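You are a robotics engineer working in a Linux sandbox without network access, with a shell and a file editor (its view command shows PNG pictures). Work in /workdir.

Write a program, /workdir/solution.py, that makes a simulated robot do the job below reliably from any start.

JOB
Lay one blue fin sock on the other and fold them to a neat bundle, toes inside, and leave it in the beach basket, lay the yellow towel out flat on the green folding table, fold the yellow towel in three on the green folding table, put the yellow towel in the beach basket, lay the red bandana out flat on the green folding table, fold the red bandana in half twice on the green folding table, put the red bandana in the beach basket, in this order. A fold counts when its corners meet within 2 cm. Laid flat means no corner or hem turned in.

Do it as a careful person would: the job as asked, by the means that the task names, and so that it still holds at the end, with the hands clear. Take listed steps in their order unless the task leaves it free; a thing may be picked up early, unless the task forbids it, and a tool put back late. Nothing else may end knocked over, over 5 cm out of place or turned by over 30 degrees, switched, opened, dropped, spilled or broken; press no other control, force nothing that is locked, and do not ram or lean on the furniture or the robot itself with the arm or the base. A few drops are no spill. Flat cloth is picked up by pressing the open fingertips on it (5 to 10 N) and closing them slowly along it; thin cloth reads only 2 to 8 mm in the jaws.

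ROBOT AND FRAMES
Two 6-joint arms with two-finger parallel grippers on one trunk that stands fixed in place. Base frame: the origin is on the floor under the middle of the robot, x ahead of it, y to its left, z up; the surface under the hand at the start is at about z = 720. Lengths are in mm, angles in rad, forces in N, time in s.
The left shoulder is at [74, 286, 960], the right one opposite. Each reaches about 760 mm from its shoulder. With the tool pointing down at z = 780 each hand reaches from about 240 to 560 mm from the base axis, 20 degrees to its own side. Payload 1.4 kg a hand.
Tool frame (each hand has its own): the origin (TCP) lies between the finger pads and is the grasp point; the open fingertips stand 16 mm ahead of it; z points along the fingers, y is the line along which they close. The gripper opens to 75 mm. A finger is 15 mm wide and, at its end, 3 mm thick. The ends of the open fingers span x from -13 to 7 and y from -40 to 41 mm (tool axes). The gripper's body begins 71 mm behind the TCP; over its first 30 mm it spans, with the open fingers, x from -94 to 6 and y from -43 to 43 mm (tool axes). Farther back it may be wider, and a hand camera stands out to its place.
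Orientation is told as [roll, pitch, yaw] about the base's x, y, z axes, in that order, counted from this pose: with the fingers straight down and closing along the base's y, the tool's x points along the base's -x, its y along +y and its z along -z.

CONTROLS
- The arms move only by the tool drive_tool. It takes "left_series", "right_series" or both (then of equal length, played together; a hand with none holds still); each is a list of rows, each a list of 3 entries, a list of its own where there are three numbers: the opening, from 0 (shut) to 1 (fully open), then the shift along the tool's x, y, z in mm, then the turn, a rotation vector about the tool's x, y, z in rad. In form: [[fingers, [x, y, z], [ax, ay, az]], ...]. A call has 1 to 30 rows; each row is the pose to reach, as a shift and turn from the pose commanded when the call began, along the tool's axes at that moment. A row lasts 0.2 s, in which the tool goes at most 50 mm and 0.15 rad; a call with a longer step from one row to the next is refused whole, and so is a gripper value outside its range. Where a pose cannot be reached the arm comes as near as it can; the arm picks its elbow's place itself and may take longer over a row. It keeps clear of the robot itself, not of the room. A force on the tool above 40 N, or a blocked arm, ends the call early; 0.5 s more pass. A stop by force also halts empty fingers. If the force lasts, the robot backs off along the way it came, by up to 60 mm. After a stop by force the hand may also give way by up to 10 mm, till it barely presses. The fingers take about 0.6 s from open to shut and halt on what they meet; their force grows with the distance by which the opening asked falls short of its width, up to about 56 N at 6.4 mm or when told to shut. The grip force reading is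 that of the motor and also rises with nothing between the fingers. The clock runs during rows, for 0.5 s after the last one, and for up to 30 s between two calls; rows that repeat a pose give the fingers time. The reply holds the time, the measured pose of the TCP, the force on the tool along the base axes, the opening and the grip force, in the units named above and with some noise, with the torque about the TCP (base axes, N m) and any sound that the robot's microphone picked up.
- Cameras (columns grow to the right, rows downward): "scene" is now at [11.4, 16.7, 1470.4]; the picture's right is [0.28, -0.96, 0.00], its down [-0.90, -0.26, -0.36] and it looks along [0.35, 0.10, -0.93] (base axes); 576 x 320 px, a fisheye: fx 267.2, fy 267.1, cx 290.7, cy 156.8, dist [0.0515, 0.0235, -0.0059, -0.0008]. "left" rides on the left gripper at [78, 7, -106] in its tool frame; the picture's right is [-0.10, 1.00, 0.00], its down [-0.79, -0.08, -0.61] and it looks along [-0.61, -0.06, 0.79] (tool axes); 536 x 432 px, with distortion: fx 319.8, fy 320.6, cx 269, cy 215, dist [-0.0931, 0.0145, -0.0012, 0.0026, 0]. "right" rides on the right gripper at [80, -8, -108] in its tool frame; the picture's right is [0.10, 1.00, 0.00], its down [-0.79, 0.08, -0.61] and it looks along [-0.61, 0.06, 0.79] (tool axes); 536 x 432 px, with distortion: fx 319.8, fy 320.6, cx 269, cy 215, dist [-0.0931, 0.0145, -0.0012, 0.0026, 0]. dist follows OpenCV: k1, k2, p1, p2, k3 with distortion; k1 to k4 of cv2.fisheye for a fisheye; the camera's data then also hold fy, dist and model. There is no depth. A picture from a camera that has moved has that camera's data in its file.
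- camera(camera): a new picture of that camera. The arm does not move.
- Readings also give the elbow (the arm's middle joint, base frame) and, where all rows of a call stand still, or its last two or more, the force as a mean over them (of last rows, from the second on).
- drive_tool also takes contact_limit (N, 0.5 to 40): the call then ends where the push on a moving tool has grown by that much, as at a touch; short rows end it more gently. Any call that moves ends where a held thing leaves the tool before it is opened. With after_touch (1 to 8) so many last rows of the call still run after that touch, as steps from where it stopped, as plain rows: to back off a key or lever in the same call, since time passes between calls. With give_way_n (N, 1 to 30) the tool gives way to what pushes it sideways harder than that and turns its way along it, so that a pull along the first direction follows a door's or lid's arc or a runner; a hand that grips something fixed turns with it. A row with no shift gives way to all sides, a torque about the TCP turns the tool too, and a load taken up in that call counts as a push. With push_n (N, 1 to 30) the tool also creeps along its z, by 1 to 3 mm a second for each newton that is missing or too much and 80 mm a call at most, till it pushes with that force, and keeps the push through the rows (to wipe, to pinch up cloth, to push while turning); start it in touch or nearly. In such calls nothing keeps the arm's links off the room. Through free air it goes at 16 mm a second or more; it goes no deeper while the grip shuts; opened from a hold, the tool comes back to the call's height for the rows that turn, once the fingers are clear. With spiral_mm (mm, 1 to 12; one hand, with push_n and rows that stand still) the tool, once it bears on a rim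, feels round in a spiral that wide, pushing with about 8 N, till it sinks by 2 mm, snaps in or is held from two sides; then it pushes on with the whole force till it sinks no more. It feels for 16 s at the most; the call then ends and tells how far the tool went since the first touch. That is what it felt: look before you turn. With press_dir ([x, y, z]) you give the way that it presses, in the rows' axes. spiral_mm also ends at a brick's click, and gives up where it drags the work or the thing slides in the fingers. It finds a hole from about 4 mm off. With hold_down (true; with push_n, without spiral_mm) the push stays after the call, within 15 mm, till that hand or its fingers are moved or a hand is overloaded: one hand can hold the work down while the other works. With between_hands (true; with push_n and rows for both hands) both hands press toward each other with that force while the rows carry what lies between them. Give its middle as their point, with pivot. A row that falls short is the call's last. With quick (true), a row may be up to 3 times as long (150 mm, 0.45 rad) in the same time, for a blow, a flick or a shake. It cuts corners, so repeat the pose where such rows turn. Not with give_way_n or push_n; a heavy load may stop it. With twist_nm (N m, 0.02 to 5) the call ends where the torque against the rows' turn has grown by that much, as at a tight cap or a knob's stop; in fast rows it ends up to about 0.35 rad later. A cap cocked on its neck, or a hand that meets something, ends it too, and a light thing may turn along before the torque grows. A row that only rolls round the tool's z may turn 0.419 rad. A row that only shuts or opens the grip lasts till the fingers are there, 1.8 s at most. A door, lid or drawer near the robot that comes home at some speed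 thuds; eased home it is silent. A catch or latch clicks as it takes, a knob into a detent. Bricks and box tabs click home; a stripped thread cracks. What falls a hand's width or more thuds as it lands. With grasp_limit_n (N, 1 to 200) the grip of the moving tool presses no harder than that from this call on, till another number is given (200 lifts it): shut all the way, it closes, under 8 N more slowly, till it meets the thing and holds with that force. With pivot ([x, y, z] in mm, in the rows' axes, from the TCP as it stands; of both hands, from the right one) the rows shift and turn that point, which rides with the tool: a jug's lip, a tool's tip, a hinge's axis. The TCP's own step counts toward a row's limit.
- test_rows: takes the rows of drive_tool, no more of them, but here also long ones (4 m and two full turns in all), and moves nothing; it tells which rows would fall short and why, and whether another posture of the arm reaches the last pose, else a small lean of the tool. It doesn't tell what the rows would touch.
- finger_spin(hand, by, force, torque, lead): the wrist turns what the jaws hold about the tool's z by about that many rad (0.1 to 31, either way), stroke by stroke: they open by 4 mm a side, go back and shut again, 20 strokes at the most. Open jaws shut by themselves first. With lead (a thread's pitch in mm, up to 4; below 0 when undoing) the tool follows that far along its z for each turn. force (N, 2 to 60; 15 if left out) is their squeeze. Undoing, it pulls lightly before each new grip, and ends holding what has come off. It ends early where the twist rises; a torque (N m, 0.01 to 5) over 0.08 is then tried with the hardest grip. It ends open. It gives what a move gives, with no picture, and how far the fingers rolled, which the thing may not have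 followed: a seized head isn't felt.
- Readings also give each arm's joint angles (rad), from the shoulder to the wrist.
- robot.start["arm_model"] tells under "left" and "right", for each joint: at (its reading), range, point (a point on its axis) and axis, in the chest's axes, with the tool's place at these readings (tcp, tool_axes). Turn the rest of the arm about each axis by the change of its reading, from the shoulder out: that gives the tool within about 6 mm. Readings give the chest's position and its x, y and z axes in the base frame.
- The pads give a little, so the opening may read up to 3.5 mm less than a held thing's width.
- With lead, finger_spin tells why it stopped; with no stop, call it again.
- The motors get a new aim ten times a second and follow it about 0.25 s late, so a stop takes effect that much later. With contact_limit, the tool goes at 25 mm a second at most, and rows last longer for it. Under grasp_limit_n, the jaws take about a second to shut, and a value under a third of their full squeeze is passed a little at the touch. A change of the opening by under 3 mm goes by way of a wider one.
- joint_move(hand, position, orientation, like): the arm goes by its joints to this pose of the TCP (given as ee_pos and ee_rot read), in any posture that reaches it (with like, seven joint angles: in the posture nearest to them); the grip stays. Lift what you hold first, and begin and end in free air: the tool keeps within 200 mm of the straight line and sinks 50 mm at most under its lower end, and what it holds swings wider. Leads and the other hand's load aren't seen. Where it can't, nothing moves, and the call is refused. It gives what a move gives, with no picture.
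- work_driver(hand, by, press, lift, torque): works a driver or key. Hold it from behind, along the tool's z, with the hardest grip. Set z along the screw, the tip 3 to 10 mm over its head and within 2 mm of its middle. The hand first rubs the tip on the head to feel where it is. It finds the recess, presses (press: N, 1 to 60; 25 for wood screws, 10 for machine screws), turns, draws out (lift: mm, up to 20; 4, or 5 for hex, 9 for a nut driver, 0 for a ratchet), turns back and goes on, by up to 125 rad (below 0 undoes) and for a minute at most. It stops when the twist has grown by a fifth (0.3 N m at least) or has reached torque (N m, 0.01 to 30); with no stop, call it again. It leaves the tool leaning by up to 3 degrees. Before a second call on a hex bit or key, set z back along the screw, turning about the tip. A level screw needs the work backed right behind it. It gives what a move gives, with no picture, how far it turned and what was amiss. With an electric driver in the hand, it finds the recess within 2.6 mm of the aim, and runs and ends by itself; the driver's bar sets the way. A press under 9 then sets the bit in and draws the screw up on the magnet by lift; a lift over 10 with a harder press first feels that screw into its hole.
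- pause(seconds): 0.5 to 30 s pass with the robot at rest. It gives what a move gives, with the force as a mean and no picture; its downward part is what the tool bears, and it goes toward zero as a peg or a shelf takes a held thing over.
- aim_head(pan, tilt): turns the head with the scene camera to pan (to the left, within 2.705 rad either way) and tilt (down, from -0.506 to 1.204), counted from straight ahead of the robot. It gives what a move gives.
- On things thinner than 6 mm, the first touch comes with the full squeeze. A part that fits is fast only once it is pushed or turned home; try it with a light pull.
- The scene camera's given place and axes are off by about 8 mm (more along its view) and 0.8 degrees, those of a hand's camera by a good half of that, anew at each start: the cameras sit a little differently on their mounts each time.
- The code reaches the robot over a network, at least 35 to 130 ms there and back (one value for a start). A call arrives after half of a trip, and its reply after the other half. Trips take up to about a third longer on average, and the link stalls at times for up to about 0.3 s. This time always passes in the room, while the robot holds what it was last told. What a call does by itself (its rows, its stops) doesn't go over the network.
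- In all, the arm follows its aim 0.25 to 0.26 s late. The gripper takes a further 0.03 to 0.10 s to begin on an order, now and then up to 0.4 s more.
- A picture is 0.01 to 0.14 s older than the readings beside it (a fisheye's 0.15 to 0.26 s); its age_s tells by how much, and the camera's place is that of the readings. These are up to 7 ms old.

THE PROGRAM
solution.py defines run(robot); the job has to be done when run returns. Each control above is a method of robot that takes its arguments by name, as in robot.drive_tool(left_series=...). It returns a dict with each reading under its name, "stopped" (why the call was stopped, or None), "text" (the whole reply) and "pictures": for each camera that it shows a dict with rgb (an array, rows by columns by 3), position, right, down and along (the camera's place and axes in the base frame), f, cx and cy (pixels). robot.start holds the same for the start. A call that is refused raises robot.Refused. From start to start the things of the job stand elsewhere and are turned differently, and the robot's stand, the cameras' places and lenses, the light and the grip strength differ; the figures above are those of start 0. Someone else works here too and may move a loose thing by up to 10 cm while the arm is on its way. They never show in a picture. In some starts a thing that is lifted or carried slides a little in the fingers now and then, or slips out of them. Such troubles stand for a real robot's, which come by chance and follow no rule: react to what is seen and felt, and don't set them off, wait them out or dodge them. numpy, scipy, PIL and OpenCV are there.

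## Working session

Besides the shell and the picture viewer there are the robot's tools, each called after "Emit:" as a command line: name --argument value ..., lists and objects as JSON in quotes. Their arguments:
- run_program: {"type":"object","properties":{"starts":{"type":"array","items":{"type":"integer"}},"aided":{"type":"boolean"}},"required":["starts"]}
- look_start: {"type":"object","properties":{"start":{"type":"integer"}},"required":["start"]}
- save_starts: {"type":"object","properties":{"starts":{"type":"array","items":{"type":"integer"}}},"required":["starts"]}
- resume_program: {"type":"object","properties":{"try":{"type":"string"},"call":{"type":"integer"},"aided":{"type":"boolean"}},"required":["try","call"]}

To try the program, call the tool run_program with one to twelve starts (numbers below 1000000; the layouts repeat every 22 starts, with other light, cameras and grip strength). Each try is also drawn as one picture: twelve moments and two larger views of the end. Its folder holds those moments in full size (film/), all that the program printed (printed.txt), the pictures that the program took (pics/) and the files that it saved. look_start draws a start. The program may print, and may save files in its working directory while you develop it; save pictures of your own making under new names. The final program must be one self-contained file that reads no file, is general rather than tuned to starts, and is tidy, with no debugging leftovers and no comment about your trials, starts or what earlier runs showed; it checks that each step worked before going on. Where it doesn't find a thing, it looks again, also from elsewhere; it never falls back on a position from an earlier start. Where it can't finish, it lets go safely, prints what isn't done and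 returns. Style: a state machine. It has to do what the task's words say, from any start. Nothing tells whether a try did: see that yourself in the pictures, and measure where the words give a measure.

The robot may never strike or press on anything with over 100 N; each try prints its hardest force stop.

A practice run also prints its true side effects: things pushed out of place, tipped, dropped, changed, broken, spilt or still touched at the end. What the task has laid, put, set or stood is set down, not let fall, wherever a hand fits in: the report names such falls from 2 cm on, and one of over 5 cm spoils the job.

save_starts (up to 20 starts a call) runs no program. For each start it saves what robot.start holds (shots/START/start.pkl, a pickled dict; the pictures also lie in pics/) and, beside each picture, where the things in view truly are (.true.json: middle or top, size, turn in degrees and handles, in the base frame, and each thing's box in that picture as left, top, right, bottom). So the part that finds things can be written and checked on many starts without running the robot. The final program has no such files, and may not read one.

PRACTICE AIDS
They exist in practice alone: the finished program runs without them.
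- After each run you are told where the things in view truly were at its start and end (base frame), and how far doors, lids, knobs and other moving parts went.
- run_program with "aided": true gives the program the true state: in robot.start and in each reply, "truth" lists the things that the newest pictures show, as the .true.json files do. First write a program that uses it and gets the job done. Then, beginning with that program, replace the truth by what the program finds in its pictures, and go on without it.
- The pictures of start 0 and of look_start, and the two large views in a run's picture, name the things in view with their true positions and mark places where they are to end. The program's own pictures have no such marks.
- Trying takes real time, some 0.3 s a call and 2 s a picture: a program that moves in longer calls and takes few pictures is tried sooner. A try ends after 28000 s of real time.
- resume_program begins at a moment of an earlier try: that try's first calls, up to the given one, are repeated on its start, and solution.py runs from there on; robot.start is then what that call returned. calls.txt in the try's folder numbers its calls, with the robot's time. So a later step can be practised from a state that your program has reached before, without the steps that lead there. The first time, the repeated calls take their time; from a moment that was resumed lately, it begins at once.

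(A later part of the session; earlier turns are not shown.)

```bash
cd /workdir && dev/tw 076 2 14 16 20 0
```

```text
== 2

[19] shift left [361 280] [390 388] [300 388]
[29] away DONE > single 0.73 left [557 156 -1.16 0.2 ] > pair 0.05 > taut 195 432 > slide 0.61 5200 > pair 0.46
[87] SETBACK the left arm cannot reach [242 16 713] > pair 0.42 > taut 325 456
[114] [-9 -42 -4 -57] [30 6 -1 6] 19  0.84 top 32 > stroke left [282 137] [-0 1] 0 [283 -144]
[121] [-19 -37 -2 -18] [8 3 -0 8] 28  0.88 top 30 > stroke left [623 133] [0.07 1 ] 0 [601 -168]
[128] [-26 -3 -5 -22] [3 -2 -2 7] 20  0.91 top 28 in [15 9 3 15] > stroke right [602 -166] [1 -0.02] 0 [289 -159]
[137] [-1 -9 -4 -13] [2 -3 -1 7] 2.29  0.96 top 13 in [11 6 1 14]
[137] lay the out flat DONE
[138] [-1 -9 -4 -13] [2 -2 -1 7] 2.30  0.96 top 13 in [11 6 1 14]
[168] SETBACK the pinch missed the bandana
[173] [1 -2 -8 -0] [4 -2 -1 12] 1.96  0.98 top 16 in [5 7 3 14] > slide -0.02 5200
[181] [2 5 2 -2] [2 -3 3 12] 0.64  0.99 top 15 in [6 7 1 14] > stroke right [693 -217] [0.7 -0.72] 0 [540 -59] > stroke left [703 218] [0.72 0.7 ] 0 [545 65]
[217] QUAD 0 [583 5] -0.14 [299 408 319 397] [43 -6 2 83] 90 T [[4 405 1] [-31 374 18] [-316 103 1] [3 1 8]] top 31
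[217] fold the in half UNDONE > pair 1.11 > taut 390 392
[254] [4 3 -3 -5] [7 3 33 -1] 4.54  0.98 top 10 in [9 5 70 4] > stroke left [648 227] [0.69 0.72] 0 [478 50]
[261] [-1 -14 -15 -2] [6 3 27 0] 5.31  0.94 top 14 in [7 8 70 2] > slide 1.54 7182
[269] [0 -25 -2 -4] [2 4 3 32] 6.12  0.95 top 23 in [6 11 4 71] > stroke left [267 226] [-0.67 0.74] 0 [413 62]
[276] [1 -16 -13 -15] [0 5 3 31] 1.17  0.94 top 18 in [4 11 3 70] > pair 4.16 > taut 374 432
[299] [-8 -7 -6 1] [0 1 4 5] 15  0.94 top 26 in [4 19 14 7] > stroke right [634 -167] [1 0.02] 0 [304 -174]
[308] [-14 -8 -14 -12] [2 0 4 5] 15  0.91 top 23 in [5 23 17 6]
[308] lay the out flat DONE
[309] [-14 -8 -14 -12] [2 1 4 5] 15  0.91 top 23 in [4 23 17 6] > stroke right [697 -205] [0.75 -0.66] 0 [533 -59] > stroke left [670 216] [0.66 0.75] 0 [508 33]
[347] QUAD 0 [586 -0] 0.05 [214 398 217 407] [2 0 3 2] 25 T [[12 384 1] [-22 374 7] [-188 44 30] [3 23 12]] top 32
[347] fold the in half DONE
[348] QUAD 1 [586 -0] 1.62 [398 217 407 214] [0 2 2 2] 25 T [[-14 -8 1] [-24 26 7] [-354 192 30] [-375 1 12]] top 32 > slide 1.52 5200 > stroke left [227 133] [-0.68 0.73] 0 [378 -27] > stroke right [221 -99] [-0.73 -0.68] 0 [381 52]
[395] QUAD 1 [336 5] 3.11 [208 233 206 233] [0 -1 8 -4] 2.71 T [[-1 0 1] [-19 33 3] [-57 191 4] [-9 18 12]] top 30
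[395] fold the in half again UNDONE > single 0.45 left [412 114 0 0 ] > pair 0.22 > taut 479 260 > pair 1.76 > taut 344 432
[473] [-27 -66 -14 -51] [3 -12 -0 7] 3.91  0.81 top 39 > pair 1.06 > taut 363 408
[509] [-3 -6 -2 -0] [8 16 5 8] 0.99  0.99 top 19 in [7 35 5 15] > stroke right [654 -228] [0.69 -0.73] 0 [485 -50]
[517] [-18 -23 -6 -4] [10 21 7 9] 4.17  0.94 top 20 in [11 39 8 14] > stroke left [628 127] [0.03 1 ] 0 [618 -188]
[524] [-17 -8 -10 -3] [9 23 4 8] 4.96  0.95 top 18 in [9 40 5 15] > slide -1.57 7144
[532] [-7 -2 -2 -5] [25 5 7 7] 2.23  0.97 top 16 in [36 9 17 7] > stroke right [259 -222] [-0.68 -0.73] 0 [409 -61]
[539] [-16 -2 -4 -16] [22 5 6 7] 1.98  0.94 top 19 in [34 9 16 10] > pair 3.09
== 14

[28] shift left [287 365] [390 450] [300 450]
[38] away DONE > single 0.89 left [493 196 -0.69 0 ] > pair 1.27 > taut 450 280 > slide 1.15 5200 > pair 2.04 > taut 324 412
[115] [-33 0 -44 -16] [-2 2 11 1] 2.04  0.90 top 37 > stroke left [571 167] [0.99 0.12] 0 [279 132]
[123] [-34 0 -40 -11] [-2 3 10 7] 0.63  0.91 top 37 in [24 4 14 24] > stroke right [359 145] [-1 -0.1] 75 [556 165]
[130] [-34 -4 -43 -11] [-2 2 6 9] 0.61  0.90 top 37 > pair 2.48 > taut 376 432
[153] [-5 -2 4 0] [1 -1 15 4] 1.95  0.99 top 12 in [3 4 16 9] > stroke left [681 217] [0.71 0.71] 0 [508 44]
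[160] [-7 -23 -21 0] [0 3 10 5] 15  0.93 top 21 in [5 11 13 13] > stroke left [650 167] [0 1] 0 [649 -149]
[167] [-8 -0 -29 -0] [-1 4 9 7] 15  0.94 top 19 in [6 10 12 16] > stroke left [640 190] [1 -0] 0 [331 191]
[176] [-9 -12 2 -6] [-1 4 6 5] 14  0.96 top 13 in [4 12 13 13] > stroke right [649 -152] [-0.11 -0.99] 0 [684 172]
[183] [-12 1 2 -6] [-1 3 6 3] 2.69  0.98 top 13 in [3 4 14 9]
[183] lay the out flat DONE
[184] [-12 0 2 -6] [-1 3 7 3] 2.75  0.98 top 13 in [3 4 14 9] > stroke right [685 -215] [0.63 -0.78] 0 [547 -44]
[219] QUAD 0 [621 28] -0.16 [206 412 219 411] [2 2 9 3] 2.30 T [[4 4 3] [-17 402 13] [-35 398 23] [-8 4 18]] top 26
[219] fold the in half DONE > slide 1.73 5200 > stroke left [220 105] [-0.71 0.7 ] 0 [377 -49] > stroke right [226 -108] [-0.7 -0.71] 0 [397 67]
[275] QUAD 1 [294 -6] 3.10 [191 207 186 201] [-3 0 7 1] 1.80 T [[-1 -2 16] [2 10 12] [1 30 8] [12 4 11]] top 25
[275] fold the in half again UNDONE > single 0.45 left [364 82 -0.05 0 ] > pair 0.04 > taut 293 404 > slide -1.07 5200 > pair 1.21 > taut 395 360
[369] [-21 -8 -11 -9] [18 6 86 10] 83  0.79 top 27 > pair 1.35 > taut 346 408
[393] [-1 -2 -1 -3] [17 7 -3 21] 0  0.99 top 21 in [23 18 4 19] > stroke left [226 200] [-0.74 0.67] 0 [389 52]
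[400] [-8 -1 -17 -22] [16 7 -3 13] 9.96  0.94 top 22 in [31 14 5 13] > stroke right [285 -159] [0.05 -1 ] 0 [268 157]
[408] [-9 -1 -9 -12] [14 7 -3 15] 2.56  0.96 top 19 in [18 14 5 15] > pair 2.44 > taut 375 460
[439] [-12 -2 -10 -3] [17 9 -7 12] 11  0.95 top 21 in [25 27 18 16] > stroke right [259 -218] [-0.71 -0.71] 0 [414 -62]
[446] [-34 -5 -11 -25] [-5 6 -5 11] 12  0.91 top 21 in [20 20 10 16] > stroke right [615 -176] [1 -0.01] 0 [311 -173]
[455] [-13 -5 -7 -16] [10 7 -2 12] 15  0.93 top 18 in [17 24 14 14] > stroke right [309 -185] [0.06 -1 ] 0 [290 136]
[462] [-18 -5 -5 -7] [14 7 -2 14] 15  0.93 top 20 in [22 23 14 15] > pair 1.18 > taut 366 392
[485] [-8 2 -2 -6] [9 7 -1 18] 0.32  0.99 top 16 in [22 16 5 18] > stroke left [230 210] [-0.7 0.72] 0 [383 53]
[492] [-11 0 -16 -22] [14 8 -1 7] 6.92  0.94 top 17 in [31 14 4 9] > stroke left [267 169] [0.02 1 ] 0 [261 -147]
[499] [-12 1 -14 -4] [19 9 -1 8] 6.07  0.97 top 18 in [33 16 4 10] > stroke right [211 -182] [-0.75 -0.67] 0 [394 -19]
[506] [-21 -2 -8 -22] [1 9 -2 8] 3.87  0.93 top 16 in [21 16 4 13] > stroke right [250 -141] [-0.04 -1 ] 0 [262 175]
[513] [-24 -3 -8 -20] [-3 9 -1 12] 2.89  0.94 top 17 in [18 16 4 16] > stroke right [567 -164] [1 -0.05] 0 [253 -149]
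== 16

[19] away DONE > single 0.87 right [380 -240 -0.58 0 ] > pair 0.16 > taut 462 304 > slide 0.77 5200 > pair 3.61 > taut 383 416
[93] [-13 -2 -15 1] [5 10 1 2] 13  0.93 top 18 in [3 30 14 5] > stroke left [629 164] [1 0.02] 0 [305 158]
[102] [-14 -6 -14 -6] [6 10 2 2] 16  0.92 top 18 in [2 29 15 2] > stroke right [637 -171] [1 -0.01] 0 [314 -169]
[111] [-16 -8 -16 -5] [6 10 1 1] 20  0.91 top 19 in [2 32 16 4] > stroke left [397 -172] [-1 -0.01] 75 [644 -169]
[119] [-12 -10 -16 -3] [6 10 1 1] 21  0.91 top 18 in [2 28 17 3] > pair 3.39 > taut 386 400
[142] [3 1 -7 -0] [2 9 1 2] 0  1 top 12 in [6 18 7 11]
[142] lay the out flat DONE
[143] [3 1 -7 -0] [3 9 1 2] 0  1 top 12 in [6 18 7 11] > stroke right [684 -202] [0.73 -0.68] 0 [505 -35] > stroke left [662 228] [0.68 0.73] 0 [495 49]
[176] QUAD 0 [577 -2] 0.08 [214 408 199 408] [2 -2 0 4] 5.76 T [[-9 5 8] [-14 3 9] [-8 407 3] [-1 398 3]] top 16
[176] fold the in half DONE > slide -1.65 5200 > stroke left [228 97] [-0.72 0.69] 0 [404 -72] > stroke right [235 -116] [-0.69 -0.72] 0 [387 42]
[223] QUAD 1 [334 -4] -3.05 [206 202 206 204] [-1 -0 1 -3] 0 T [[7 205 7] [7 206 5] [1 204 13] [5 198 13]] top 20
[223] fold the in half again DONE > slide 0.38 5200
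[253] IN 1 1.01 [256 189 245 204] T [[120 -115 13] [123 -115 12] [103 -102 16] [101 -108 20]] top 70
[253] put the in the basket DONE
[255] IN 1 1.01 [258 187 246 202] T [[120 -115 13] [123 -115 12] [103 -102 16] [101 -108 20]] top 70
[255] shift left [526 429] [520 -5.78] [380 -5.78] > single 0.45 right [436 -69 -0.28 0 ] > pair 0.61 > taut 422 312 > pair 1.51
[320] SETBACK a move fell short: stopped in row 6 right hand: the held thing left the tool; the commanded pose is now the measured one > pair 0.85 > taut 350 452
[353] [4 -20 -2 -5] [10 1 9 5] 11  0.96 top 17 in [8 17 23 4] > stroke right [649 -169] [0.04 -1 ] 0 [636 150]
[360] [-3 -22 -3 -7] [11 2 9 6] 0.81  0.96 top 17 in [7 12 25 6] > stroke left [639 145] [-0 1] 0 [640 -171]
[367] [0 -24 -2 -7] [11 2 8 7] 1.39  0.96 top 19 in [8 9 23 6] > pair 2.69 > taut 394 396
[391] [2 -0 -2 1] [9 6 8 0] 2.17  1 top 17 in [9 17 23 6]
[391] lay the out flat DONE
[392] [2 -0 -1 1] [9 6 8 1] 2.23  1 top 17 in [9 17 23 6] > stroke right [669 -236] [0.69 -0.72] 0 [499 -59] > stroke left [674 194] [0.72 0.69] 0 [497 24]
[425] QUAD 0 [572 -18] -0.02 [212 406 211 409] [2 2 -0 3] 9.05 T [[-10 399 8] [-9 7 1] [-11 -1 1] [-13 403 8]] top 16
[425] fold the in half DONE > slide -1.56 5200 > stroke left [227 102] [-0.71 0.7 ] 0 [384 -52] > stroke right [228 -114] [-0.7 -0.71] 0 [382 44]
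[472] QUAD 1 [329 -5] -3.08 [210 206 212 205] [0 3 3 -1] 0 T [[11 205 6] [4 204 3] [7 204 1] [1 206 7]] top 22
[472] fold the in half again DONE > slide 0.42 5200
[502] IN 1 0.98 [203 200 204 200] T [[61 -144 25] [68 -143 18] [69 -144 17] [69 -126 15]] top 36
[502] put the in the basket DONE
[504] IN 1 0.98 [201 199 205 199] T [[61 -144 25] [68 -143 18] [69 -144 17] [69 -126 15]] top 36
[504] shift left [526 429] [520 -5.78] [380 -5.78]
== 20

[28] shift left [297 255] [390 385] [300 385]
[38] away DONE > single 0.64 left [618 386 0 0.4 ] > pair 0.23 > taut 233 384
[82] [-20 -11 -18 -26] [40 1 5 46] 43  0.88 top 27 > pair 1.49 > taut 377 432
[105] [-14 -2 -13 -4] [3 2 11 3] 13  0.94 top 22 in [2 16 24 2] > stroke left [669 210] [0.71 0.71] 0 [496 36]
[112] [-14 -25 -24 -4] [5 4 10 5] 28  0.89 top 21 > stroke left [645 158] [0.02 1 ] 0 [640 -154]
[119] [-17 -8 -36 -4] [4 5 9 5] 19  0.90 top 17 > stroke left [632 176] [1 -0.01] 0 [330 178]
[128] [-17 -16 -7 -9] [4 5 5 5] 25  0.92 top 17 in [4 24 16 6] > stroke right [641 -157] [1 -0.03] 0 [319 -148]
[137] [-15 -16 -8 -11] [4 6 7 5] 25  0.91 top 18 in [3 25 16 6] > stroke right [656 -155] [-0.03 -1 ] 0 [667 167]
[144] [-19 -4 -4 -11] [5 2 7 5] 15  0.94 top 16 in [5 17 13 3] > stroke left [382 -154] [-1 0.05] 50 [651 -168]
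[152] [-12 -8 -4 -9] [3 2 7 4] 17  0.94 top 16 in [2 15 14 3] > pair 3.04 > taut 389 408
[184] [-3 1 0 -3] [5 5 10 2] 0.78  0.99 top 12 in [5 8 15 3]
[184] lay the out flat DONE
[185] [-3 1 0 -3] [4 5 9 2] 0.82  0.99 top 12 in [5 8 15 3] > stroke right [680 -221] [0.7 -0.71] 0 [507 -46] > stroke left [683 210] [0.71 0.7 ] 0 [508 38]
[219] QUAD 0 [595 4] -0.04 [199 407 200 408] [3 3 -1 2] 12 T [[-14 400 20] [-3 10 7] [-12 4 1] [-22 404 10]] top 20
[219] fold the in half DONE > slide 1.61 5200 > stroke left [223 95] [-0.72 0.7 ] 0 [380 -59] > stroke right [232 -117] [-0.7 -0.72] 0 [386 40]
[266] QUAD 1 [336 -13] -3.14 [210 210 208 206] [1 8 2 -1] 1.17 T [[-3 1 13] [-2 12 9] [-12 17 16] [0 9 7]] top 16
[266] fold the in half again DONE
[287] IN 1 1.01 [216 206 205 200] T [[104 106 16] [92 107 12] [89 96 21] [100 108 12]] top 65
[287] put the in the basket DONE
[289] IN 1 1.01 [216 206 205 200] T [[104 106 16] [92 107 12] [89 96 21] [100 108 12]] top 65
[289] shift right [398 -551] [520 0] [380 0] > single 0.29 left [380 56 0.59 0 ] > pair 0.07 > taut 389 228 > pair 0.21 > taut 365 384
[384] [-20 -35 0 -7] [8 -11 7 2] 3.48  0.94 top 22 in [7 17 13 3] > stroke right [650 -145] [0.03 -1 ] 0 [642 159]
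[391] [-23 -33 -1 -9] [8 -8 6 4] 3.25  0.92 top 26 in [8 27 12 5] > stroke left [642 157] [-0.01 1 ] 0 [647 -149]
[398] [-25 -28 -2 -9] [8 -10 6 4] 3.48  0.94 top 21 in [9 17 11 5] > pair 3.91 > taut 398 408
[430] [2 -2 1 -3] [3 3 11 2] 0.01  0.99 top 13 in [7 7 16 0]
[430] lay the out flat DONE
[431] [2 -2 1 -4] [3 3 11 1] 0  0.99 top 13 in [7 7 16 0] > stroke right [683 -220] [0.71 -0.71] 0 [528 -65] > stroke left [682 208] [0.71 0.71] 0 [509 35]
[464] QUAD 0 [586 1] -0.04 [206 404 195 405] [1 -5 -0 2] 9.42 T [[1 0 1] [-14 404 1] [-1 391 15] [-1 11 15]] top 18
[464] fold the in half DONE > slide 1.62 5200 > stroke left [216 107] [-0.71 0.7 ] 0 [390 -65] > stroke right [220 -105] [-0.7 -0.71] 0 [392 70]
[501] SETBACK a move fell short: out of reach
[507] QUAD 1 [329 8] -3.14 [206 199 204 202] [-1 6 4 -3] 1.31 T [[-11 4 24] [1 4 1] [-6 -3 8] [5 8 7]] top 28
[507] fold the in half again DONE
[528] IN 1 0.95 [200 197 200 204] T [[63 124 29] [68 138 5] [70 131 20] [60 141 16]] top 47
[528] put the in the basket DONE
[530] IN 1 0.95 [199 197 200 204] T [[63 124 29] [68 138 5] [70 131 20] [60 141 16]] top 47
[530] shift right [398 -551] [520 0] [380 0]
== 0

[19] away DONE > single 1.05 right [399 -321 -0.7 0 ] > pair 0.36 > taut 425 332 > slide 1.16 5259 > pair 2.52 > taut 333 440
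[94] [4 -6 -3 -2] [2 8 4 2] 3.09  0.98 top 11 in [4 22 8 1]
[94] lay the out flat DONE
[95] [4 -6 -3 -3] [2 8 3 2] 2.89  0.98 top 11 in [3 22 8 1] > stroke right [686 -251] [0.7 -0.72] 0 [532 -94] > stroke left [683 173] [0.72 0.7 ] 0 [526 20]
[135] QUAD 0 [577 -44] -0.03 [207 405 200 411] [-1 0 -2 3] 4.74 T [[-13 10 15] [-10 11 11] [-5 406 1] [-8 402 3]] top 15
[135] fold the in half DONE > slide -1.54 5200 > stroke left [225 105] [-0.71 0.7 ] 0 [382 -49] > stroke right [227 -111] [-0.7 -0.71] 0 [381 46]
[183] QUAD 1 [332 -12] -3.14 [205 208 204 207] [-3 -0 7 3] 0 T [[5 198 6] [5 202 6] [-2 208 24] [0 203 17]] top 24
[183] fold the in half again DONE
[204] IN 1 1.01 [254 189 253 201] T [[110 -92 11] [113 -91 11] [124 -80 25] [116 -85 21]] top 77
[204] put the in the basket DONE
[206] IN 1 1.01 [254 189 252 201] T [[110 -92 11] [113 -91 11] [124 -80 25] [116 -85 21]] top 77
[206] shift left [555 400] [520 -19] [380 -19] > single 0.45 left [576 79 -0.44 0.4 ] > pair 0.15 > taut 383 392
[270] [-83 2 -71 -5] [2 13 1 -4] 0  0.82 top 21 > pair 2.16 > taut 377 424
[301] [2 -4 -10 1] [2 16 2 11] 12  0.97 top 16 in [2 21 11 15] > stroke right [695 -235] [0.72 -0.7 ] 0 [537 -82]
[308] [-3 -15 -12 2] [3 4 4 13] 25  0.93 top 16 in [4 17 17 16] > stroke left [269 166] [-0.76 0.65] 0 [436 22]
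[315] [3 -8 -21 -11] [2 3 1 3] 18  0.92 top 17 in [3 18 7 6] > stroke left [634 142] [1 0.06] 0 [318 124]
[324] [4 -14 -8 -5] [2 5 5 7] 27  0.93 top 18 in [2 19 13 6] > stroke right [672 -187] [0.05 -1 ] 0 [655 136]
[331] [0 -3 -10 -4] [2 4 3 8] 9.29  0.95 top 17 in [3 16 13 6]
[331] lay the out flat DONE
[332] [-0 -3 -10 -4] [2 4 3 8] 8.99  0.95 top 17 in [3 16 13 6] > stroke right [714 -247] [0.71 -0.71] 0 [541 -74] > stroke left [702 180] [0.71 0.71] 0 [529 7]
[369] QUAD 0 [610 -29] -0.08 [218 402 208 406] [1 -0 3 2] 23 T [[0 388 1] [-33 393 3] [-208 41 7] [-5 7 7]] top 30
[369] fold the in half DONE > slide -1.49 5200 > stroke left [230 87] [-0.78 0.62] 0 [402 -50] > stroke right [259 -138] [-0.62 -0.78] 0 [397 34]
[425] QUAD 1 [309 5] -3.03 [208 235 211 214] [5 6 1 6] 6.01 T [[-24 207 19] [-25 210 3] [-31 30 5] [0 238 7]] top 27
[425] fold the in half again UNDONE > single 1.06 right [236 -122 -0.12 -0.4 ] > pair 0.21 > taut 481 316 > pair 1.09 > taut 281 444
[513] [-0 -24 -20 -29] [5 2 16 40] 43  0.85 top 33 > pair 2.22 > taut 356 440
[536] [-2 -4 1 -3] [2 4 7 6] 1.63  0.98 top 16 in [5 22 14 2]
[536] lay the out flat DONE
[537] [-2 -4 2 -2] [2 4 7 6] 1.85  0.98 top 16 in [5 22 14 3]
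```

```bash
cd /workdir && cat dev/pk.py; python3 dev/pk.py 380 4 076 23:286 39:320,533 10:180,374,595 5:209,443 7:346,513 12:253,383
```

```text
"""pk.py width cols run start:call ... : debug pictures nearest to those calls"""
import sys,cv2,numpy as np,glob
w=int(sys.argv[1]); n=int(sys.argv[2]); out=[]
for a in sys.argv[4:]:
    s,ks=a.split(':')
    for k in ks.split(','):
        fs=sorted(glob.glob(f'/workdir/runs/{sys.argv[3]}_start{s}/dbg/*.jpg'))[::-1]; f=min(fs,key=lambda f:abs(int(f.split('/')[-1].split('_')[1])-int(k)))
        im=cv2.imread(f); H,W=im.shape[:2]
        if W>900: im=im[max(0,H-660):H-30,max(0,W//2-400):W//2+300]
        elif W>600: im=im[80:-80,50:-50]
        im=cv2.resize(im,(w,int(w*0.9)),interpolation=cv2.INTER_AREA); cv2.putText(im,s+' '+f.split('/')[-1][5:-4],(3,12),0,0.42,(255,255,255),1,cv2.LINE_AA); out.append(im)
while len(out)%n: out.append(out[0]*0)
cv2.imwrite('/workdir/tmp/a.png',np.vstack([np.hstack(out[i:i+n]) for i in range(0,len(out),n)]))
```

View /workdir/tmp/a.png

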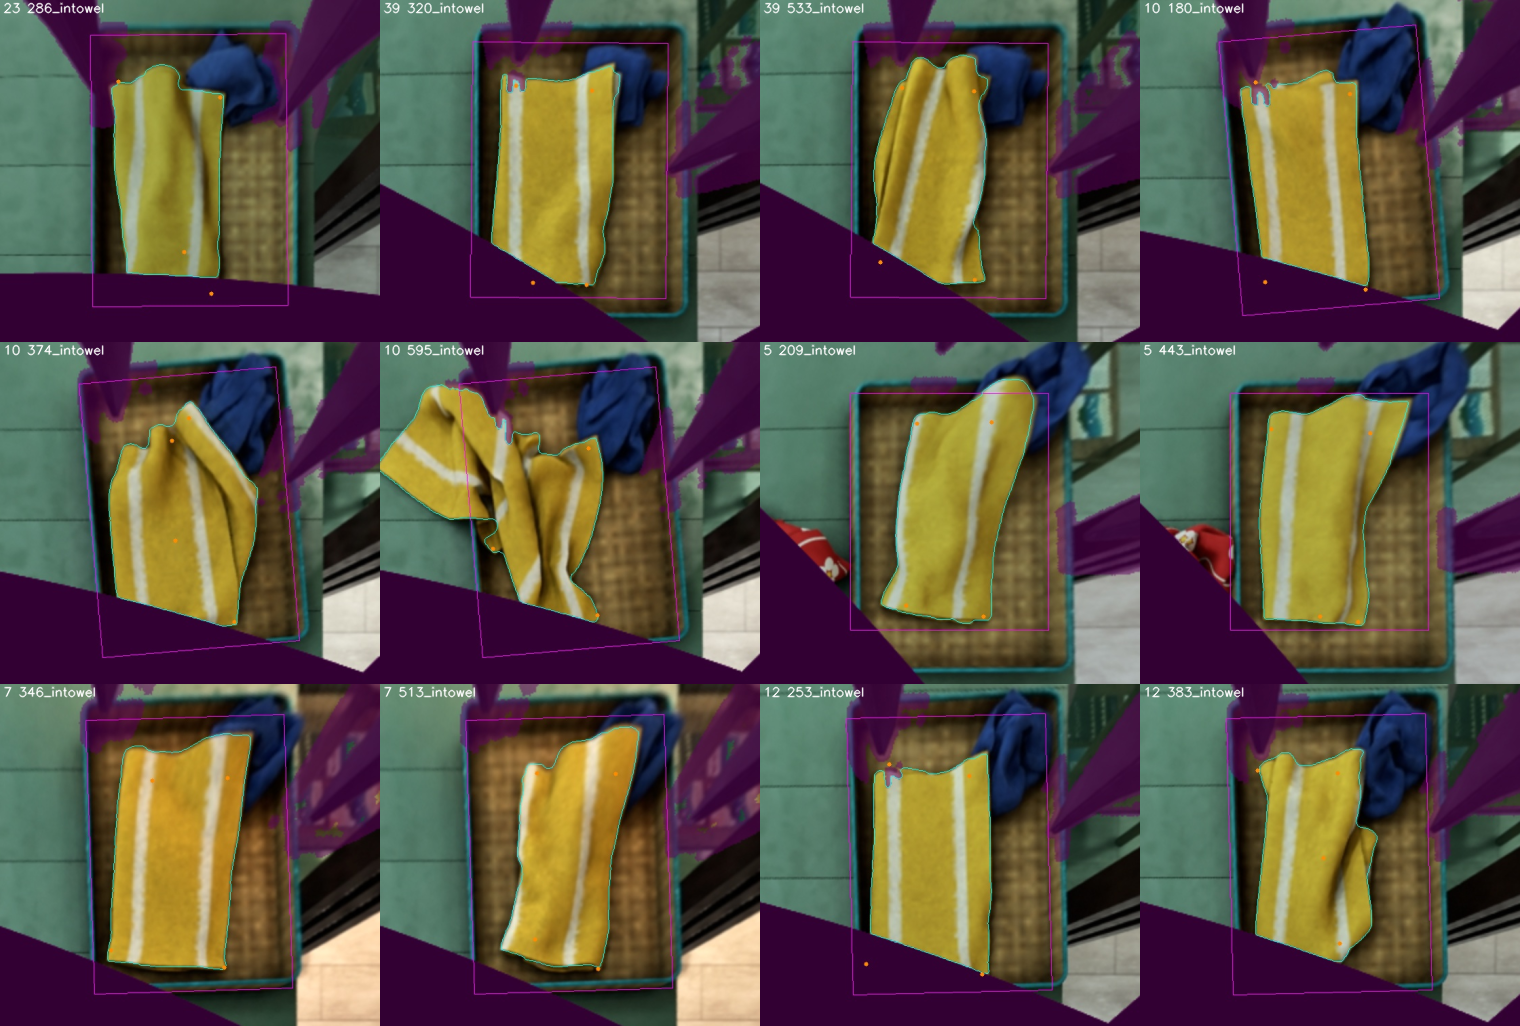

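```bash
cd /workdir && ls; ls runs | sed 's/_.*//' | uniq -c | tail -32 | tr '\n' ' '; for i in 1 2 3 4; do echo bak$i; grep -n '"""' tmp/src_bak$i/k_fold.py | cut -c1-170; grep -n "^TOWEL" -A2 tmp/src_bak$i/g_cloth.py; done; cat dev/exp27.py
```

```text
dev
pics
runs
shots
solution.py
src
start0
tmp
      1 045       1 046       1 047       1 048       1 049       1 050       1 051       1 052       1 053       6 054       5 055       4 056      12 057       1 058       1 059       1 060       1 061       1 062      12 063       1 064       1 065       1 066       1 067       1 068       1 069      12 070       1 071       1 072       1 073       1 074       1 075      12 076 bak1
10:    """The corners of a cloth that fills this box, counter-clockwise, fitted to its outline if that is given."""
20:    """Two corners that are to be turned over, by a share of the way to the two opposite ones."""
31:        """The path on which the hands, holding so far inside their corners, turn them over onto the targets."""
47:        """The least strained grips, each hand leaning toward the other, and their strain; no grips if none will do."""
69:    """Folds the towel or the bandana and puts it away."""
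10:TOWEL = Fabric("towel", "yellow", 5.0, (277.0, 490.0), 38.0)
11-SOCKS = Fabric("sock", "blue", 5.0, (85.0, 390.0), 40.0)
12-BANDANA = Fabric("bandana", "red", 2.0, (405.0, 405.0), 33.0)
bak2
14:    """A cloth's two back corners that are to be turned over, by a share of the way to the two front ones."""
28:        """The path on which the hands, holding so far inside their corners, turn them over onto the targets."""
44:        """The least strained grips, each hand leaning toward the other, and their strain; no grips if none will do."""
66:    """Folds the towel or the bandana and puts it away."""
69:        """The berth tells where the held corner ends up in the basket, in the same terms as DRAW_IN."""
84:        """The cloth's size along and across the way of this fold, before it is made."""
91:        """Slides the cloth to where the hands can make this fold, makes it, or finds it made."""
114:        """The corner of the last crease on the basket's side, and the way from the cloth's middle to it."""
120:        """Pinches the corner that points toward this bearing, and draws the cloth over the rim to its berth."""
147:        """Turns the folded cloth so that its leading corner points at the basket, or else draws it in."""
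162:        """Sees whether the cloth lies within the rim, and draws it further in if not."""
23:TOWEL = Fabric("towel", "yellow", 5.0, (295.0, 497.0), 38.0,
24-               (Crease(0.0, 0.0, 505.0, 1, 2 / 3, (337.0, 299.0)), Crease(math.pi, math.pi, 420.0, 1, 1.0, (172.0, 305.0))))
25-BANDANA = Fabric("bandana", "red", 2.0, (416.0, 416.0), 33.0,
bak3
14:    """A fold in half: a cloth's two back corners are turned over onto the two front ones."""
23:        """The path on which the hands, holding so far inside their corners, turn them over onto the targets."""
39:        """The least strained grips, each hand leaning toward the other, and their strain; no grips if none will do."""
71:    """A fold in three: the cloth is lifted a third of the way from its back hem, and that line is laid on the front hem."""
85:        """The path on which the hands carry the line to a little before the hem."""
95:        """The least strained grips and their strain; no grips if none will do."""
123:    """Folds the towel or the bandana and puts it away."""
126:        """The manner is Fold or Pleat. The berth is where the held corner ends up in the basket, in the terms of DRAW_IN."""
131:        """The cloth's size along and across the way of this fold, before it is made."""
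135:        """Slides the cloth to where the hands can make this fold, makes it, or finds it made."""
158:        """The corner of the last crease on the basket's side, and the way from the cloth's middle to it."""
164:        """Pinches the corner that points toward this bearing, and draws the cloth over the rim to its berth."""
191:        """Turns the folded cloth so that its leading corner points at the basket, or else draws it in."""
206:        """Sees whether the cloth lies within the rim, and draws it further in if not."""
23:TOWEL = Fabric("towel", "yellow", 5.0, (295.0, 497.0), 38.0, (Crease(math.pi, math.pi, 490.0, 1, (170.0, 300.0)),))
24-BANDANA = Fabric("bandana", "red", 2.0, (416.0, 416.0), 33.0,
25-                 (Crease(0.0, 0.0, 478.0, 1, (210.0, 418.0)), Crease(math.pi / 2, math.pi, 430.0, 2, (210.0, 210.0))))
bak4
14:    """A fold in half: a cloth's two back corners are turned over onto the two front ones."""
23:        """The path on which the hands, holding so far inside their corners, turn them over onto the targets."""
39:        """The least strained grips, each hand leaning toward the other, and their strain; no grips if none will do."""
71:    """A fold in three: the cloth is lifted a third of the way from its back hem, and that line is laid on the front hem."""
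85:        """The path on which the hands carry the line to a little before the hem."""
95:        """The least strained grips and their strain; no grips if none will do."""
123:    """Folds the towel or the bandana and puts it away."""
126:        """The manner is Fold or Pleat. The berth is where the held corner ends up in the basket, in the terms of DRAW_IN."""
132:        """The cloth's size along and across the way of this fold, before it is made."""
136:        """Slides the cloth to where the hands can make this fold, makes it, or finds it made."""
163:        """The corner of the last crease on the basket's side, and the way from the cloth's middle to it."""
169:        """Pinches the corner that points toward this bearing, and draws the cloth over the rim to its berth."""
196:        """Turns the folded cloth so that its leading corner points at the basket, or else draws it in."""
211:        """Sees whether the cloth lies within the rim, and draws it further in if not."""
23:TOWEL = Fabric("towel", "yellow", 5.0, (295.0, 497.0), 38.0, (Crease(math.pi, math.pi, 490.0, 1, (170.0, 300.0)),))
24-BANDANA = Fabric("bandana", "red", 2.0, (416.0, 416.0), 33.0,
25-                 (Crease(0.0, 0.0, 478.0, 1, (210.0, 418.0)), Crease(math.pi / 2, math.pi, 430.0, 2, (210.0, 210.0))))
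def experiment(robot):
    V.update(popq()); b=setup(robot); sp=job_states(b)[7].act.__self__; rig=b.rig
    for i,depth,gap,dip,steady in V['T']:
        h='right' if i==0 else 'left'
        s=top(sp,'T'); q=Quad(s.patch,direction(0)); P=q.points
        mid=(P[i]+P[(i+1)%4])/2; inward=perp(unit(P[(i+1)%4]-P[i])); L=275
        spot=Spot(mid,inward,depth,0.1,gap=gap); grip=one_hand_grip(spot,[h])
        sp.take({h:grip},steady,dip=dip); shots(rig,[h]); held=rig.pose(h)
        rig.move({h:[poise(h,held[:2]+f*L*inward,z,held[YAW]) for f,z in((0.1,0.4*L),)]},speed=150); w=rig.arms[h].width; shots(rig,[h])
        rig.move({h:[poise(h,held[:2]+f*L*inward,z,held[YAW]) for f,z in((0.35,0.8*L),(0.6,L+10),(0.6,L+70))]},speed=150)
        PICS.append(rig.look_from_head().rgb[:,80:500]); note('HANG',i,depth,gap,dip,steady,w,rig.arms[h].width,(corners('yellow')-rig.arms[h].tip()).round())
        a,e=np.array([340,-SIDE[h]*140]),np.array([340,SIDE[h]*140])
        rig.move({h:[poise(h,a,L+70,0)]+[poise(h,a+w*unit(e-a),z+8,0) for w,z in trailing(L,280)]},speed=130); shots(rig,[h])
        b.smooth_out({h:unit(e-a)},sweep=5)
    top(sp,'T'); flush()
```

```bash
cd /workdir && grep -l "" runs/0[3-7]*/log.txt | while read f; do grep -H -E "\] IN |STOWED|stowed" $f | grep -v "076_\|070_" | dev/lg | cut -c1-200; done | grep -v "IN [0-9]\{4,\}" | tail -50
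```

```text
runs/036_start4/log.txt:[49 347s] IN [[558.0 -240.0 742.0] [417.0 -204.0 724.0] [435.0 -184.0 728.0] [431.0 -179.0 722.0]] 0.25 785.00
runs/040_start4/log.txt:[28 391s] IN [[379.0 -399.0 739.0] [366.0 -434.0 748.0] [373.0 -378.0 739.0] [370.0 -384.0 725.0]] 0.21 762.00
runs/048_start4/log.txt:[25 382s] IN [[460.0 -369.0 748.0] [432.0 -357.0 729.0] [441.0 -337.0 730.0] [441.0 -329.0 726.0]] 0.26 756.00
runs/052_start12/log.txt:[29 339s] IN [[527.0 -495.0 727.0] [464.0 -497.0 809.0] [447.0 -402.0 757.0] [567.0 -395.0 746.0]] 0.20 826.00
runs/053_start12/log.txt:[45 365s] IN [[611.0 -460.0 732.0] [331.0 -524.0 733.0] [346.0 -391.0 727.0] [574.0 -348.0 753.0]] 0.32 768.00
runs/057_start0/log.txt:[341 533s] IN 1.00 43188.00 [298 146 320 141] T [[129 -45 16] [-137 70 13] [-154 -33 13] [81 -126 42]] top 65
runs/057_start1/log.txt:[283 433s] IN 1.00 37732.00 [286 139 287 136] T [[-138 -67 13] [122 29 22] [90 131 42] [-150 61 12]] top 65
runs/057_start20/log.txt:[271 399s] IN 1.00 45252.00 [209 202 205 217] T [[115 107 8] [117 109 6] [103 83 11] [104 88 8]] top 73
runs/057_start3/log.txt:[334 511s] IN 1.00 41228.00 [293 169 302 178] T [[162 26 18] [-98 -84 13] [-56 52 8] [102 128 33]] top 70
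runs/057_start4/log.txt:[307 491s] IN 1.00 35988.00 [270 155 279 160] T [[-45 40 7] [65 121 34] [112 10 13] [-129 -41 9]] top 52
runs/063_start0/log.txt:[353 576s] IN 1.00 41364.00 [277 146 285 161] T [[-147 83 39] [120 -26 25] [46 -144 72] [-63 -58 7]] top 72
runs/063_start11/log.txt:[320 498s] IN 1.00 40040.00 [198 188 194 200] T [[100 111 8] [92 112 10] [92 120 5] [84 120 7]] top 37
runs/063_start4/log.txt:[354 600s] IN 1.00 36268.00 [201 193 191 173] T [[82 121 20] [81 109 18] [87 119 8] [68 103 27]] top 49
runs/063_start7/log.txt:[221 352s] IN 1.00 43676.00 [288 148 277 177] T [[-91 79 7] [71 147 63] [132 12 7] [-144 -88 10]] top 63
runs/063_start8/log.txt:[575 842s] IN 1.00 47412.00 [330 147 309 164] T [[133 -10 10] [-153 -87 7] [-126 100 7] [94 135 61]] top 61
runs/065_start7/log.txt:[44 342s] IN 1.00 53804.00 [297 179 285 167] T [[-181 125 11] [113 118 7] [95 -40 58] [-187 -28 15]] top 58
runs/066_start7/log.txt:[44 340s] IN 1.00 33796.00 [216 178 223 176] T [[-69 83 7] [23 146 38] [15 -24 7] [-62 -21 7]] top 69
runs/067_start14/log.txt:[58 257s] IN 1.00 0.88 [199 206 184 185] T [[45 56 5] [36 75 5] [56 99 16] [46 95 5]] top 55
runs/068_start14/log.txt:[29 263s] IN 0.92 0.98 [169 257 167 274] T [[-59 196 1] [8 -36 5] [23 -58 5] [47 192 8]] top 66
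runs/069_start14/log.txt:[28 261s] IN 0.73 0.96 [216 275 210 269] T [[-66 205 5] [-44 159 50] [-92 -4 5] [-43 247 1]] top 81
runs/071_start7/log.txt:[42 340s] IN T [[-9 129 11] [42 146 21] [16 -38 8] [-47 -14 6]] top 69
```

```bash
cd /workdir; python3 dev/pk.py 380 4 057 0:341 1:283 3:334 4:307; cp tmp/a.png tmp/a1.png; python3 dev/pk.py 380 4 063 0:353 7:221 8:575; cp tmp/a.png tmp/a2.png; cat dev/mp.py; for s in 23 39 10 5 7 12; do dev/ev 076 $s "layers|\] stow" | sed -E 's/stow.*\]\] \[\[/stow [[/' ; done
```

```text
"""mp.py width cols run start:call,call ... : raw pictures nearest to those calls"""
import sys,cv2,numpy as np,glob,pickle
w=int(sys.argv[1]); n=int(sys.argv[2]); out=[]
for a in sys.argv[4:]:
    s,ks=a.split(':')
    for k in ks.split(','):
        f=min(glob.glob(f'/workdir/runs/{sys.argv[3]}_start{s}/meta/*.pkl'),key=lambda f:abs(int(f[-8:-4])-int(k)-.1)); d=pickle.load(open(f,'rb')); im=d['picture']['rgb'][...,::-1]
        im=im[:,80:500] if d['camera']=='scene' else im[:320,50:480]
        im=cv2.resize(im,(w,w*3//4),interpolation=cv2.INTER_AREA); cv2.putText(im,s+' '+f[-7:-4]+d['camera'][0],(3,12),0,0.42,(255,255,255),1,cv2.LINE_AA); out.append(im)
while len(out)%n: out.append(out[0]*0)
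cv2.imwrite('/workdir/tmp/a.png',np.vstack([np.hstack(out[i:i+n]) for i in range(0,len(out),n)]))
[273] layers 7.10
[278] stow [[9 63 -291] [-49 -13 -35] [-29 -60 5] [-6 -61 -253]]
[306] layers 7.80
[312] stow [[6 32 -297] [-54 30 -44] [-46 -59 5] [62 -66 -248]]
[519] layers 6.30
[525] stow [[-66 32 -51] [-1 36 -311] [-18 -84 -250] [-21 -68 40]]
[167] layers 11.60
[172] stow [[26 66 -295] [-48 25 -30] [-33 -55 -6] [46 -80 -249]]
[361] layers 12.90
[366] stow [[3 57 -159] [10 -58 -330] [90 -59 -241] [-42 -51 -14]]
[582] layers 12
[587] stow [[-45 249 -359] [-191 84 -308] [-30 -68 4] [26 -52 -272]]
[195] layers 7.20
[201] stow [[51 -83 -241] [-52 -40 25] [-34 41 -64] [1 10 -298]]
[429] layers 9.80
[435] stow [[20 39 -297] [-47 17 -59] [-46 -48 13] [-1 -106 -236]]
[332] layers 6.70
[338] stow [[-51 59 -27] [-23 20 -302] [58 -101 -239] [-25 -68 39]]
[499] layers 6.90
[505] stow [[73 -76 -242] [-37 -58 10] [-49 42 -48] [-7 -3 -300]]
[240] layers 6.60
[245] stow [[28 34 -300] [-48 15 -54] [-19 -88 15] [66 -67 -258]]
[369] layers 14.60
[375] stow [[-39 -13 -201] [-13 37 -348] [9 -51 -263] [-35 -38 -30]]
```

```bash
cd /workdir && ls runs/076_start39/meta | tr '\n' ' ' | grep -o "0[23][019][0-9]" | tr '\n' ' '; python3 dev/mp.py 380 4 076 39:302,311,312,524 7:337,338,504,505 12:244,245 10:171,172
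```

```text
0202 0211 0290 0291 0297 0298 0301 0311 0312 0319 
```

View /workdir/tmp/a.png

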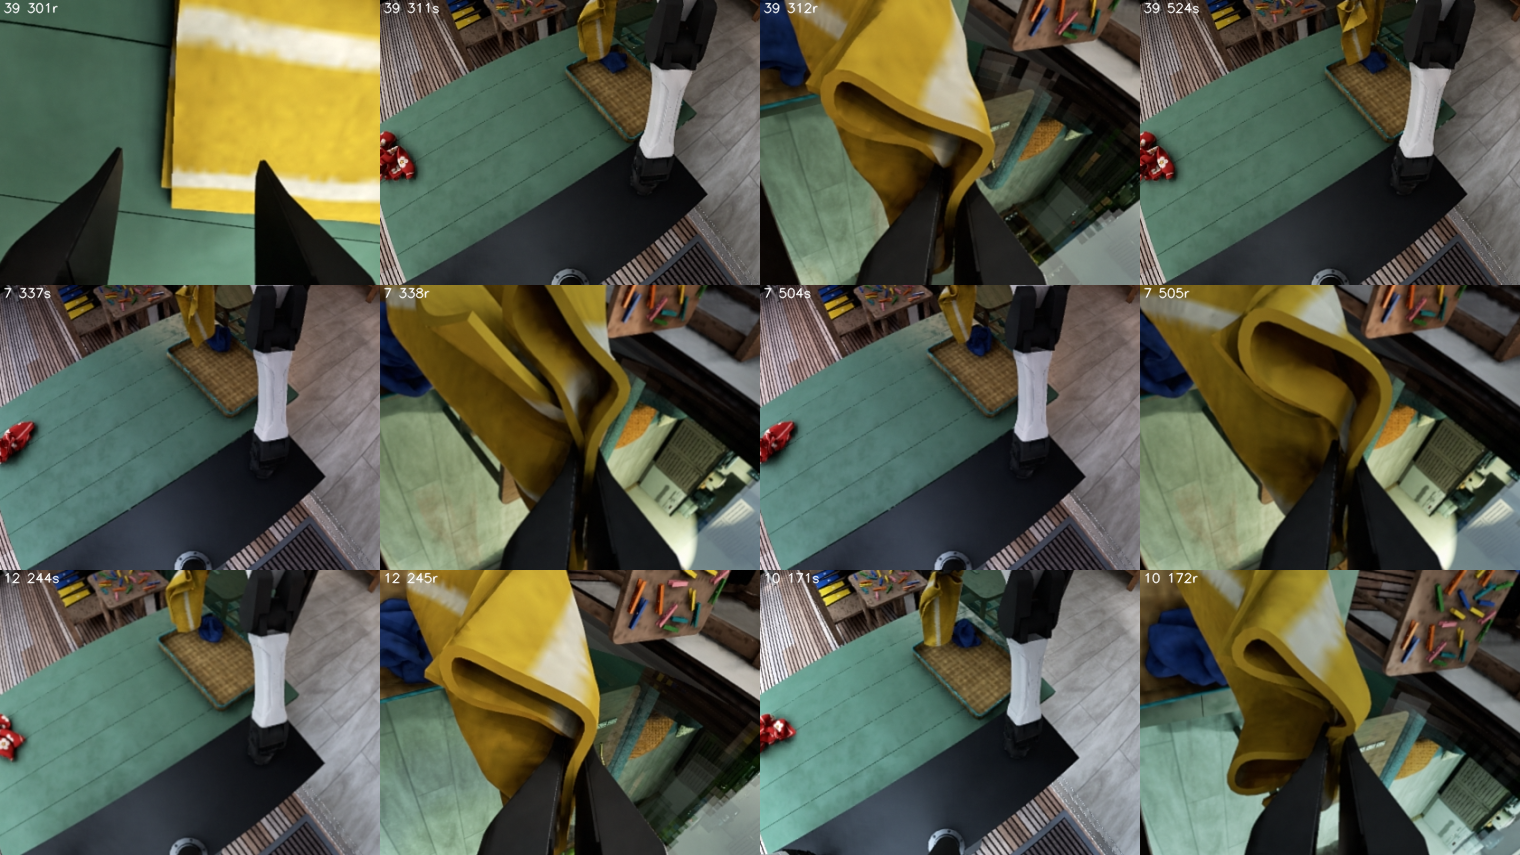

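```bash
cd /workdir && for s in 23 39 10 5 7 12; do dev/ev 076 $s "PINCH|layers" | grep -B1 layers | grep -v "^--" | paste - - ; done; for s in 0 1 2 3 4 5 6 7 8 10 11 12 14 16 18 20; do [ -d runs/070_start$s ] && dev/ev 070 $s "PINCH towel|\] stow \[" | grep -B1 "stow" | grep -v "^--" | cut -c1-75 | paste - - ; done; for r in 072 073 074 075; do grep -h HANG runs/${r}_*/log.txt | dev/lg | cut -c1-200; done; cat dev/exp28.py; cat dev/queue.txt; grep -n "def popq" -A8 solution.py;  grep -n "def setup" -A28 solution.py
```

```text
[272] PINCH towel 0 0.04 [[316 -45] 0.0 0.0 11.1 7.5 #2:72]	[273] layers 7.10
[305] PINCH towel 0 0.04 [[322 -132] 0.0 0.0 8.5 7.8 #1:74]	[306] layers 7.80
[518] PINCH towel 0 0.04 [[324 -142] 0.0 0.0 6.8 6.7 #0:84]	[519] layers 6.30
[166] PINCH towel 0 0.04 [[306 -142] 0.0 0.0 11.8 11.6 #1:65]	[167] layers 11.60
[360] PINCH towel 0 0.04 [[337 -129] 0.0 0.0 13.0 12.9 #0:85]	[361] layers 12.90
[581] PINCH towel 0 0.04 [[320 -147] 0.0 0.0 12.9 12.3 #1:85]	[582] layers 12
[194] PINCH towel 0 0.04 [[323 -142] 0.0 0.0 7.3 7.2 #2:80]	[195] layers 7.20
[428] PINCH towel 0 0.04 [[296 -116] 0.0 0.0 11.4 10.6 #1:81]	[429] layers 9.80
[331] PINCH towel 0 0.04 [[338 -145] 0.0 0.0 7.1 6.8 #0:76]	[332] layers 6.70
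[498] PINCH towel 0 0.04 [[318 -142] 0.0 0.0 8.0 7.2 #1:70]	[499] layers 6.90
[239] PINCH towel 0 0.04 [[310 -144] 0.0 0.0 8.7 8.3 #1:77]	[240] layers 6.60
[368] PINCH towel 0 0.04 [[295 -137] 0.0 0.0 14.7 14.6 #0:76]	[369] layers 14.60
[183] PINCH towel 0 0.04 [[309 -136] 0.0 0.0 8.9 8.3 #2:78]	[189] stow [0.05 1 ] 7 -1.57 [[561.5 -787.5 1027  -1.6 0.8 0.9] [281.5 -787
[364] PINCH towel 0 0.04 [[283 -143] 0.0 -0.1 12.1 12.0 #2:83]	[370] stow [0.15 0.99] 4.90 -1.48 [[558.3 -387.6 1027  -1.5 0.1 0.5] [279.4
[566] PINCH towel 0 0.04 [[314 -129] -0.0 0.0 6.2 6.1 #3:86]	[572] stow [0.03 1 ] 4.60 -1.48 [[558.3 -387.6 1027  -1.5 0.1 0.5] [279.4 -
[243] PINCH towel 0 0.04 [[297 -142] 0.0 0.0 5.4 5.4 #0:73]	[249] stow [-0.02 1 ] 4.50 -1.55 [[589.3 -435.6 1027  -1.5 0.2 0.5] [309.4 
[454] PINCH towel 0 0.04 [[313 -125] 0.0 0.0 6.4 6.3 #3:76]	[460] stow [-0.09 1 ] 4.90 -1.55 [[589.3 -435.6 1027  -1.5 0.2 0.5] [309.4 
[510] PINCH towel 0 0.04 [[345 153] 0.0 0.0 5.6 5.0 #1:66]	[516] stow [-0.15 -0.99] 4.40 1.65 [[663.5 404.9 1027  1.6 0.1 -0.8] [384.4
[30 324s] HANG 0 45 60 0.16 1.00 11.70 11.30 [[-29 -59 -48] [-31 14 -287] [125 4 -228] [59 -31 26]]
[52 352s] HANG 2 55 70 0.14 1.00 7.00 6.90 [[-31 -27 -294] [-46 51 -31] [77 30 37] [113 -41 -228]]
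[74 379s] HANG 0 45 60 0.24 0.50 6.40 6.40 [[-20 -54 -14] [-16 22 -297] [83 -32 -261] [73 -11 30]]
[96 407s] HANG 2 38 52 0.20 1.00 8.90 8.30 [[-32 -12 -302] [31 34 -67] [58 34 26] [100 -29 -258]]
def experiment(robot):
    V.update(popq()); b=setup(robot); S=job_states(b); sp=S[10].act.__self__; sp.way=direction(V.get('way',0))
    work_through(b,S[V['k']:]); shots(b.rig,[b.basket_hand]); flush()
2758:def popq():
2759-    import json
2760-    L=open('/workdir/dev/queue.txt').read().split('\n'); open('/workdir/dev/queue.txt','w').write('\n'.join(L[1:])); open('variant.txt','w').write(L[0]); return eval('dict('+L[0]+')')
2761-from debug import PICS
2762-V.update(stretch=0,over=0,H=103,slack=8,bump=0.4,t0=0.5,low=7,sweep=35,bite1=(33,45),bite2=(44,56),steady=1,shots=1)
2763-def top(sp,tag):
2764-    s=sp.look(); t=debug.truth(sp.fabric.colour)[0]; C=np.array(t['own_corners']); note(tag,C,t['lies_open'],t['top_z'],Rect.around(s.patch.outline).size)
2765-    ch=Chart(sp.rig.look_from_head(),s.patch.centre-[200,270],s.patch.centre+[200,270],1.0); PICS.append(debug.draw(ch,[],[None,None,C])[...,::-1]); return s
2766-def flush():
2722:def setup(robot):
2723-    b=Bench(Rig(robot)); f=f'/workdir/dev/cache/{START}.pkl'
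2724-    if os.path.exists(f):
2725-        b.rig.mounts,E,b.table,b.basket=pickle.load(open(f,'rb')); b.table=Rect(*b.table); b.basket=Rect(*b.basket)
2726-        for h,a in b.rig.arms.items(): a.errors=E[h]; a.resync()
2727-        b.park()
2728-    else:
2729-        b.survey(); b.calibrate(); b.survey()
2730-        pickle.dump((b.rig.mounts,{h:a.errors for h,a in b.rig.arms.items()},*[(r.centre,r.angle,r.size) for r in (b.table,b.basket)]),open(f,'wb'))
2731-    return b
2732-def toss(b,xy,to=None,h=None,z=0):
2733-    to=b.basket.centre-[70,0] if to is None else to
2734-    h=h or ('right' if b.basket.centre[1]<0 else 'left'); p=stance(h,xy,z,gap=60); b.travel({h:altered(p,height=60)}); b.rig.move({h:altered(p,height=z-6)},speed=120); b.rig.play({h:[altered(p,height=z-6,gap=0)]})
2735-    q=stance(h,to,250); b.rig.move({h:[altered(p,height=250,gap=0),q,stance(h,to,60)]},speed=240); b.rig.move({h:altered(b.rig.pose(h),gap=60)})
2736-def run(robot):
2737-    robot=debug.Proxy(robot)
2738-    try: experiment(robot)
2739-    except Exception: note(traceback.format_exc()[-600:].replace('\n',' | ').replace('  ','').replace('^','').replace('~',''))
2740-    note('real',debug.time.time()-debug.S['t0'])
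2741-def letgo(b):
2742-    rig=b.rig
2743-    hs=[h for h in HANDS if rig.pose(h)[GAP]<1]
2744-    if hs:
2745-        if max(rig.pose(h)[2] for h in hs)>760: rig.move({h:poise(h,[np.clip(rig.pose(h)[0]-0.4*(rig.pose(h)[2]-720),260,520),rig.pose(h)[1]],25,rig.pose(h)[3]) for h in hs})
2746-        b.release(hs)
2747-def quad(s):
2748-    return np.array([min((c.point for c,f in s.corners),key=lambda c:dist(c,p)) for p in Rect.around(s.patch.outline).corners()])
2749-def choice(P,i,j,share,twist=-0.5,bite=33.):
2750-    o={0:1,1:0,2:3,3:2} if {i,j} in({0,3},{1,2}) else {0:3,3:0,1:2,2:1}
```

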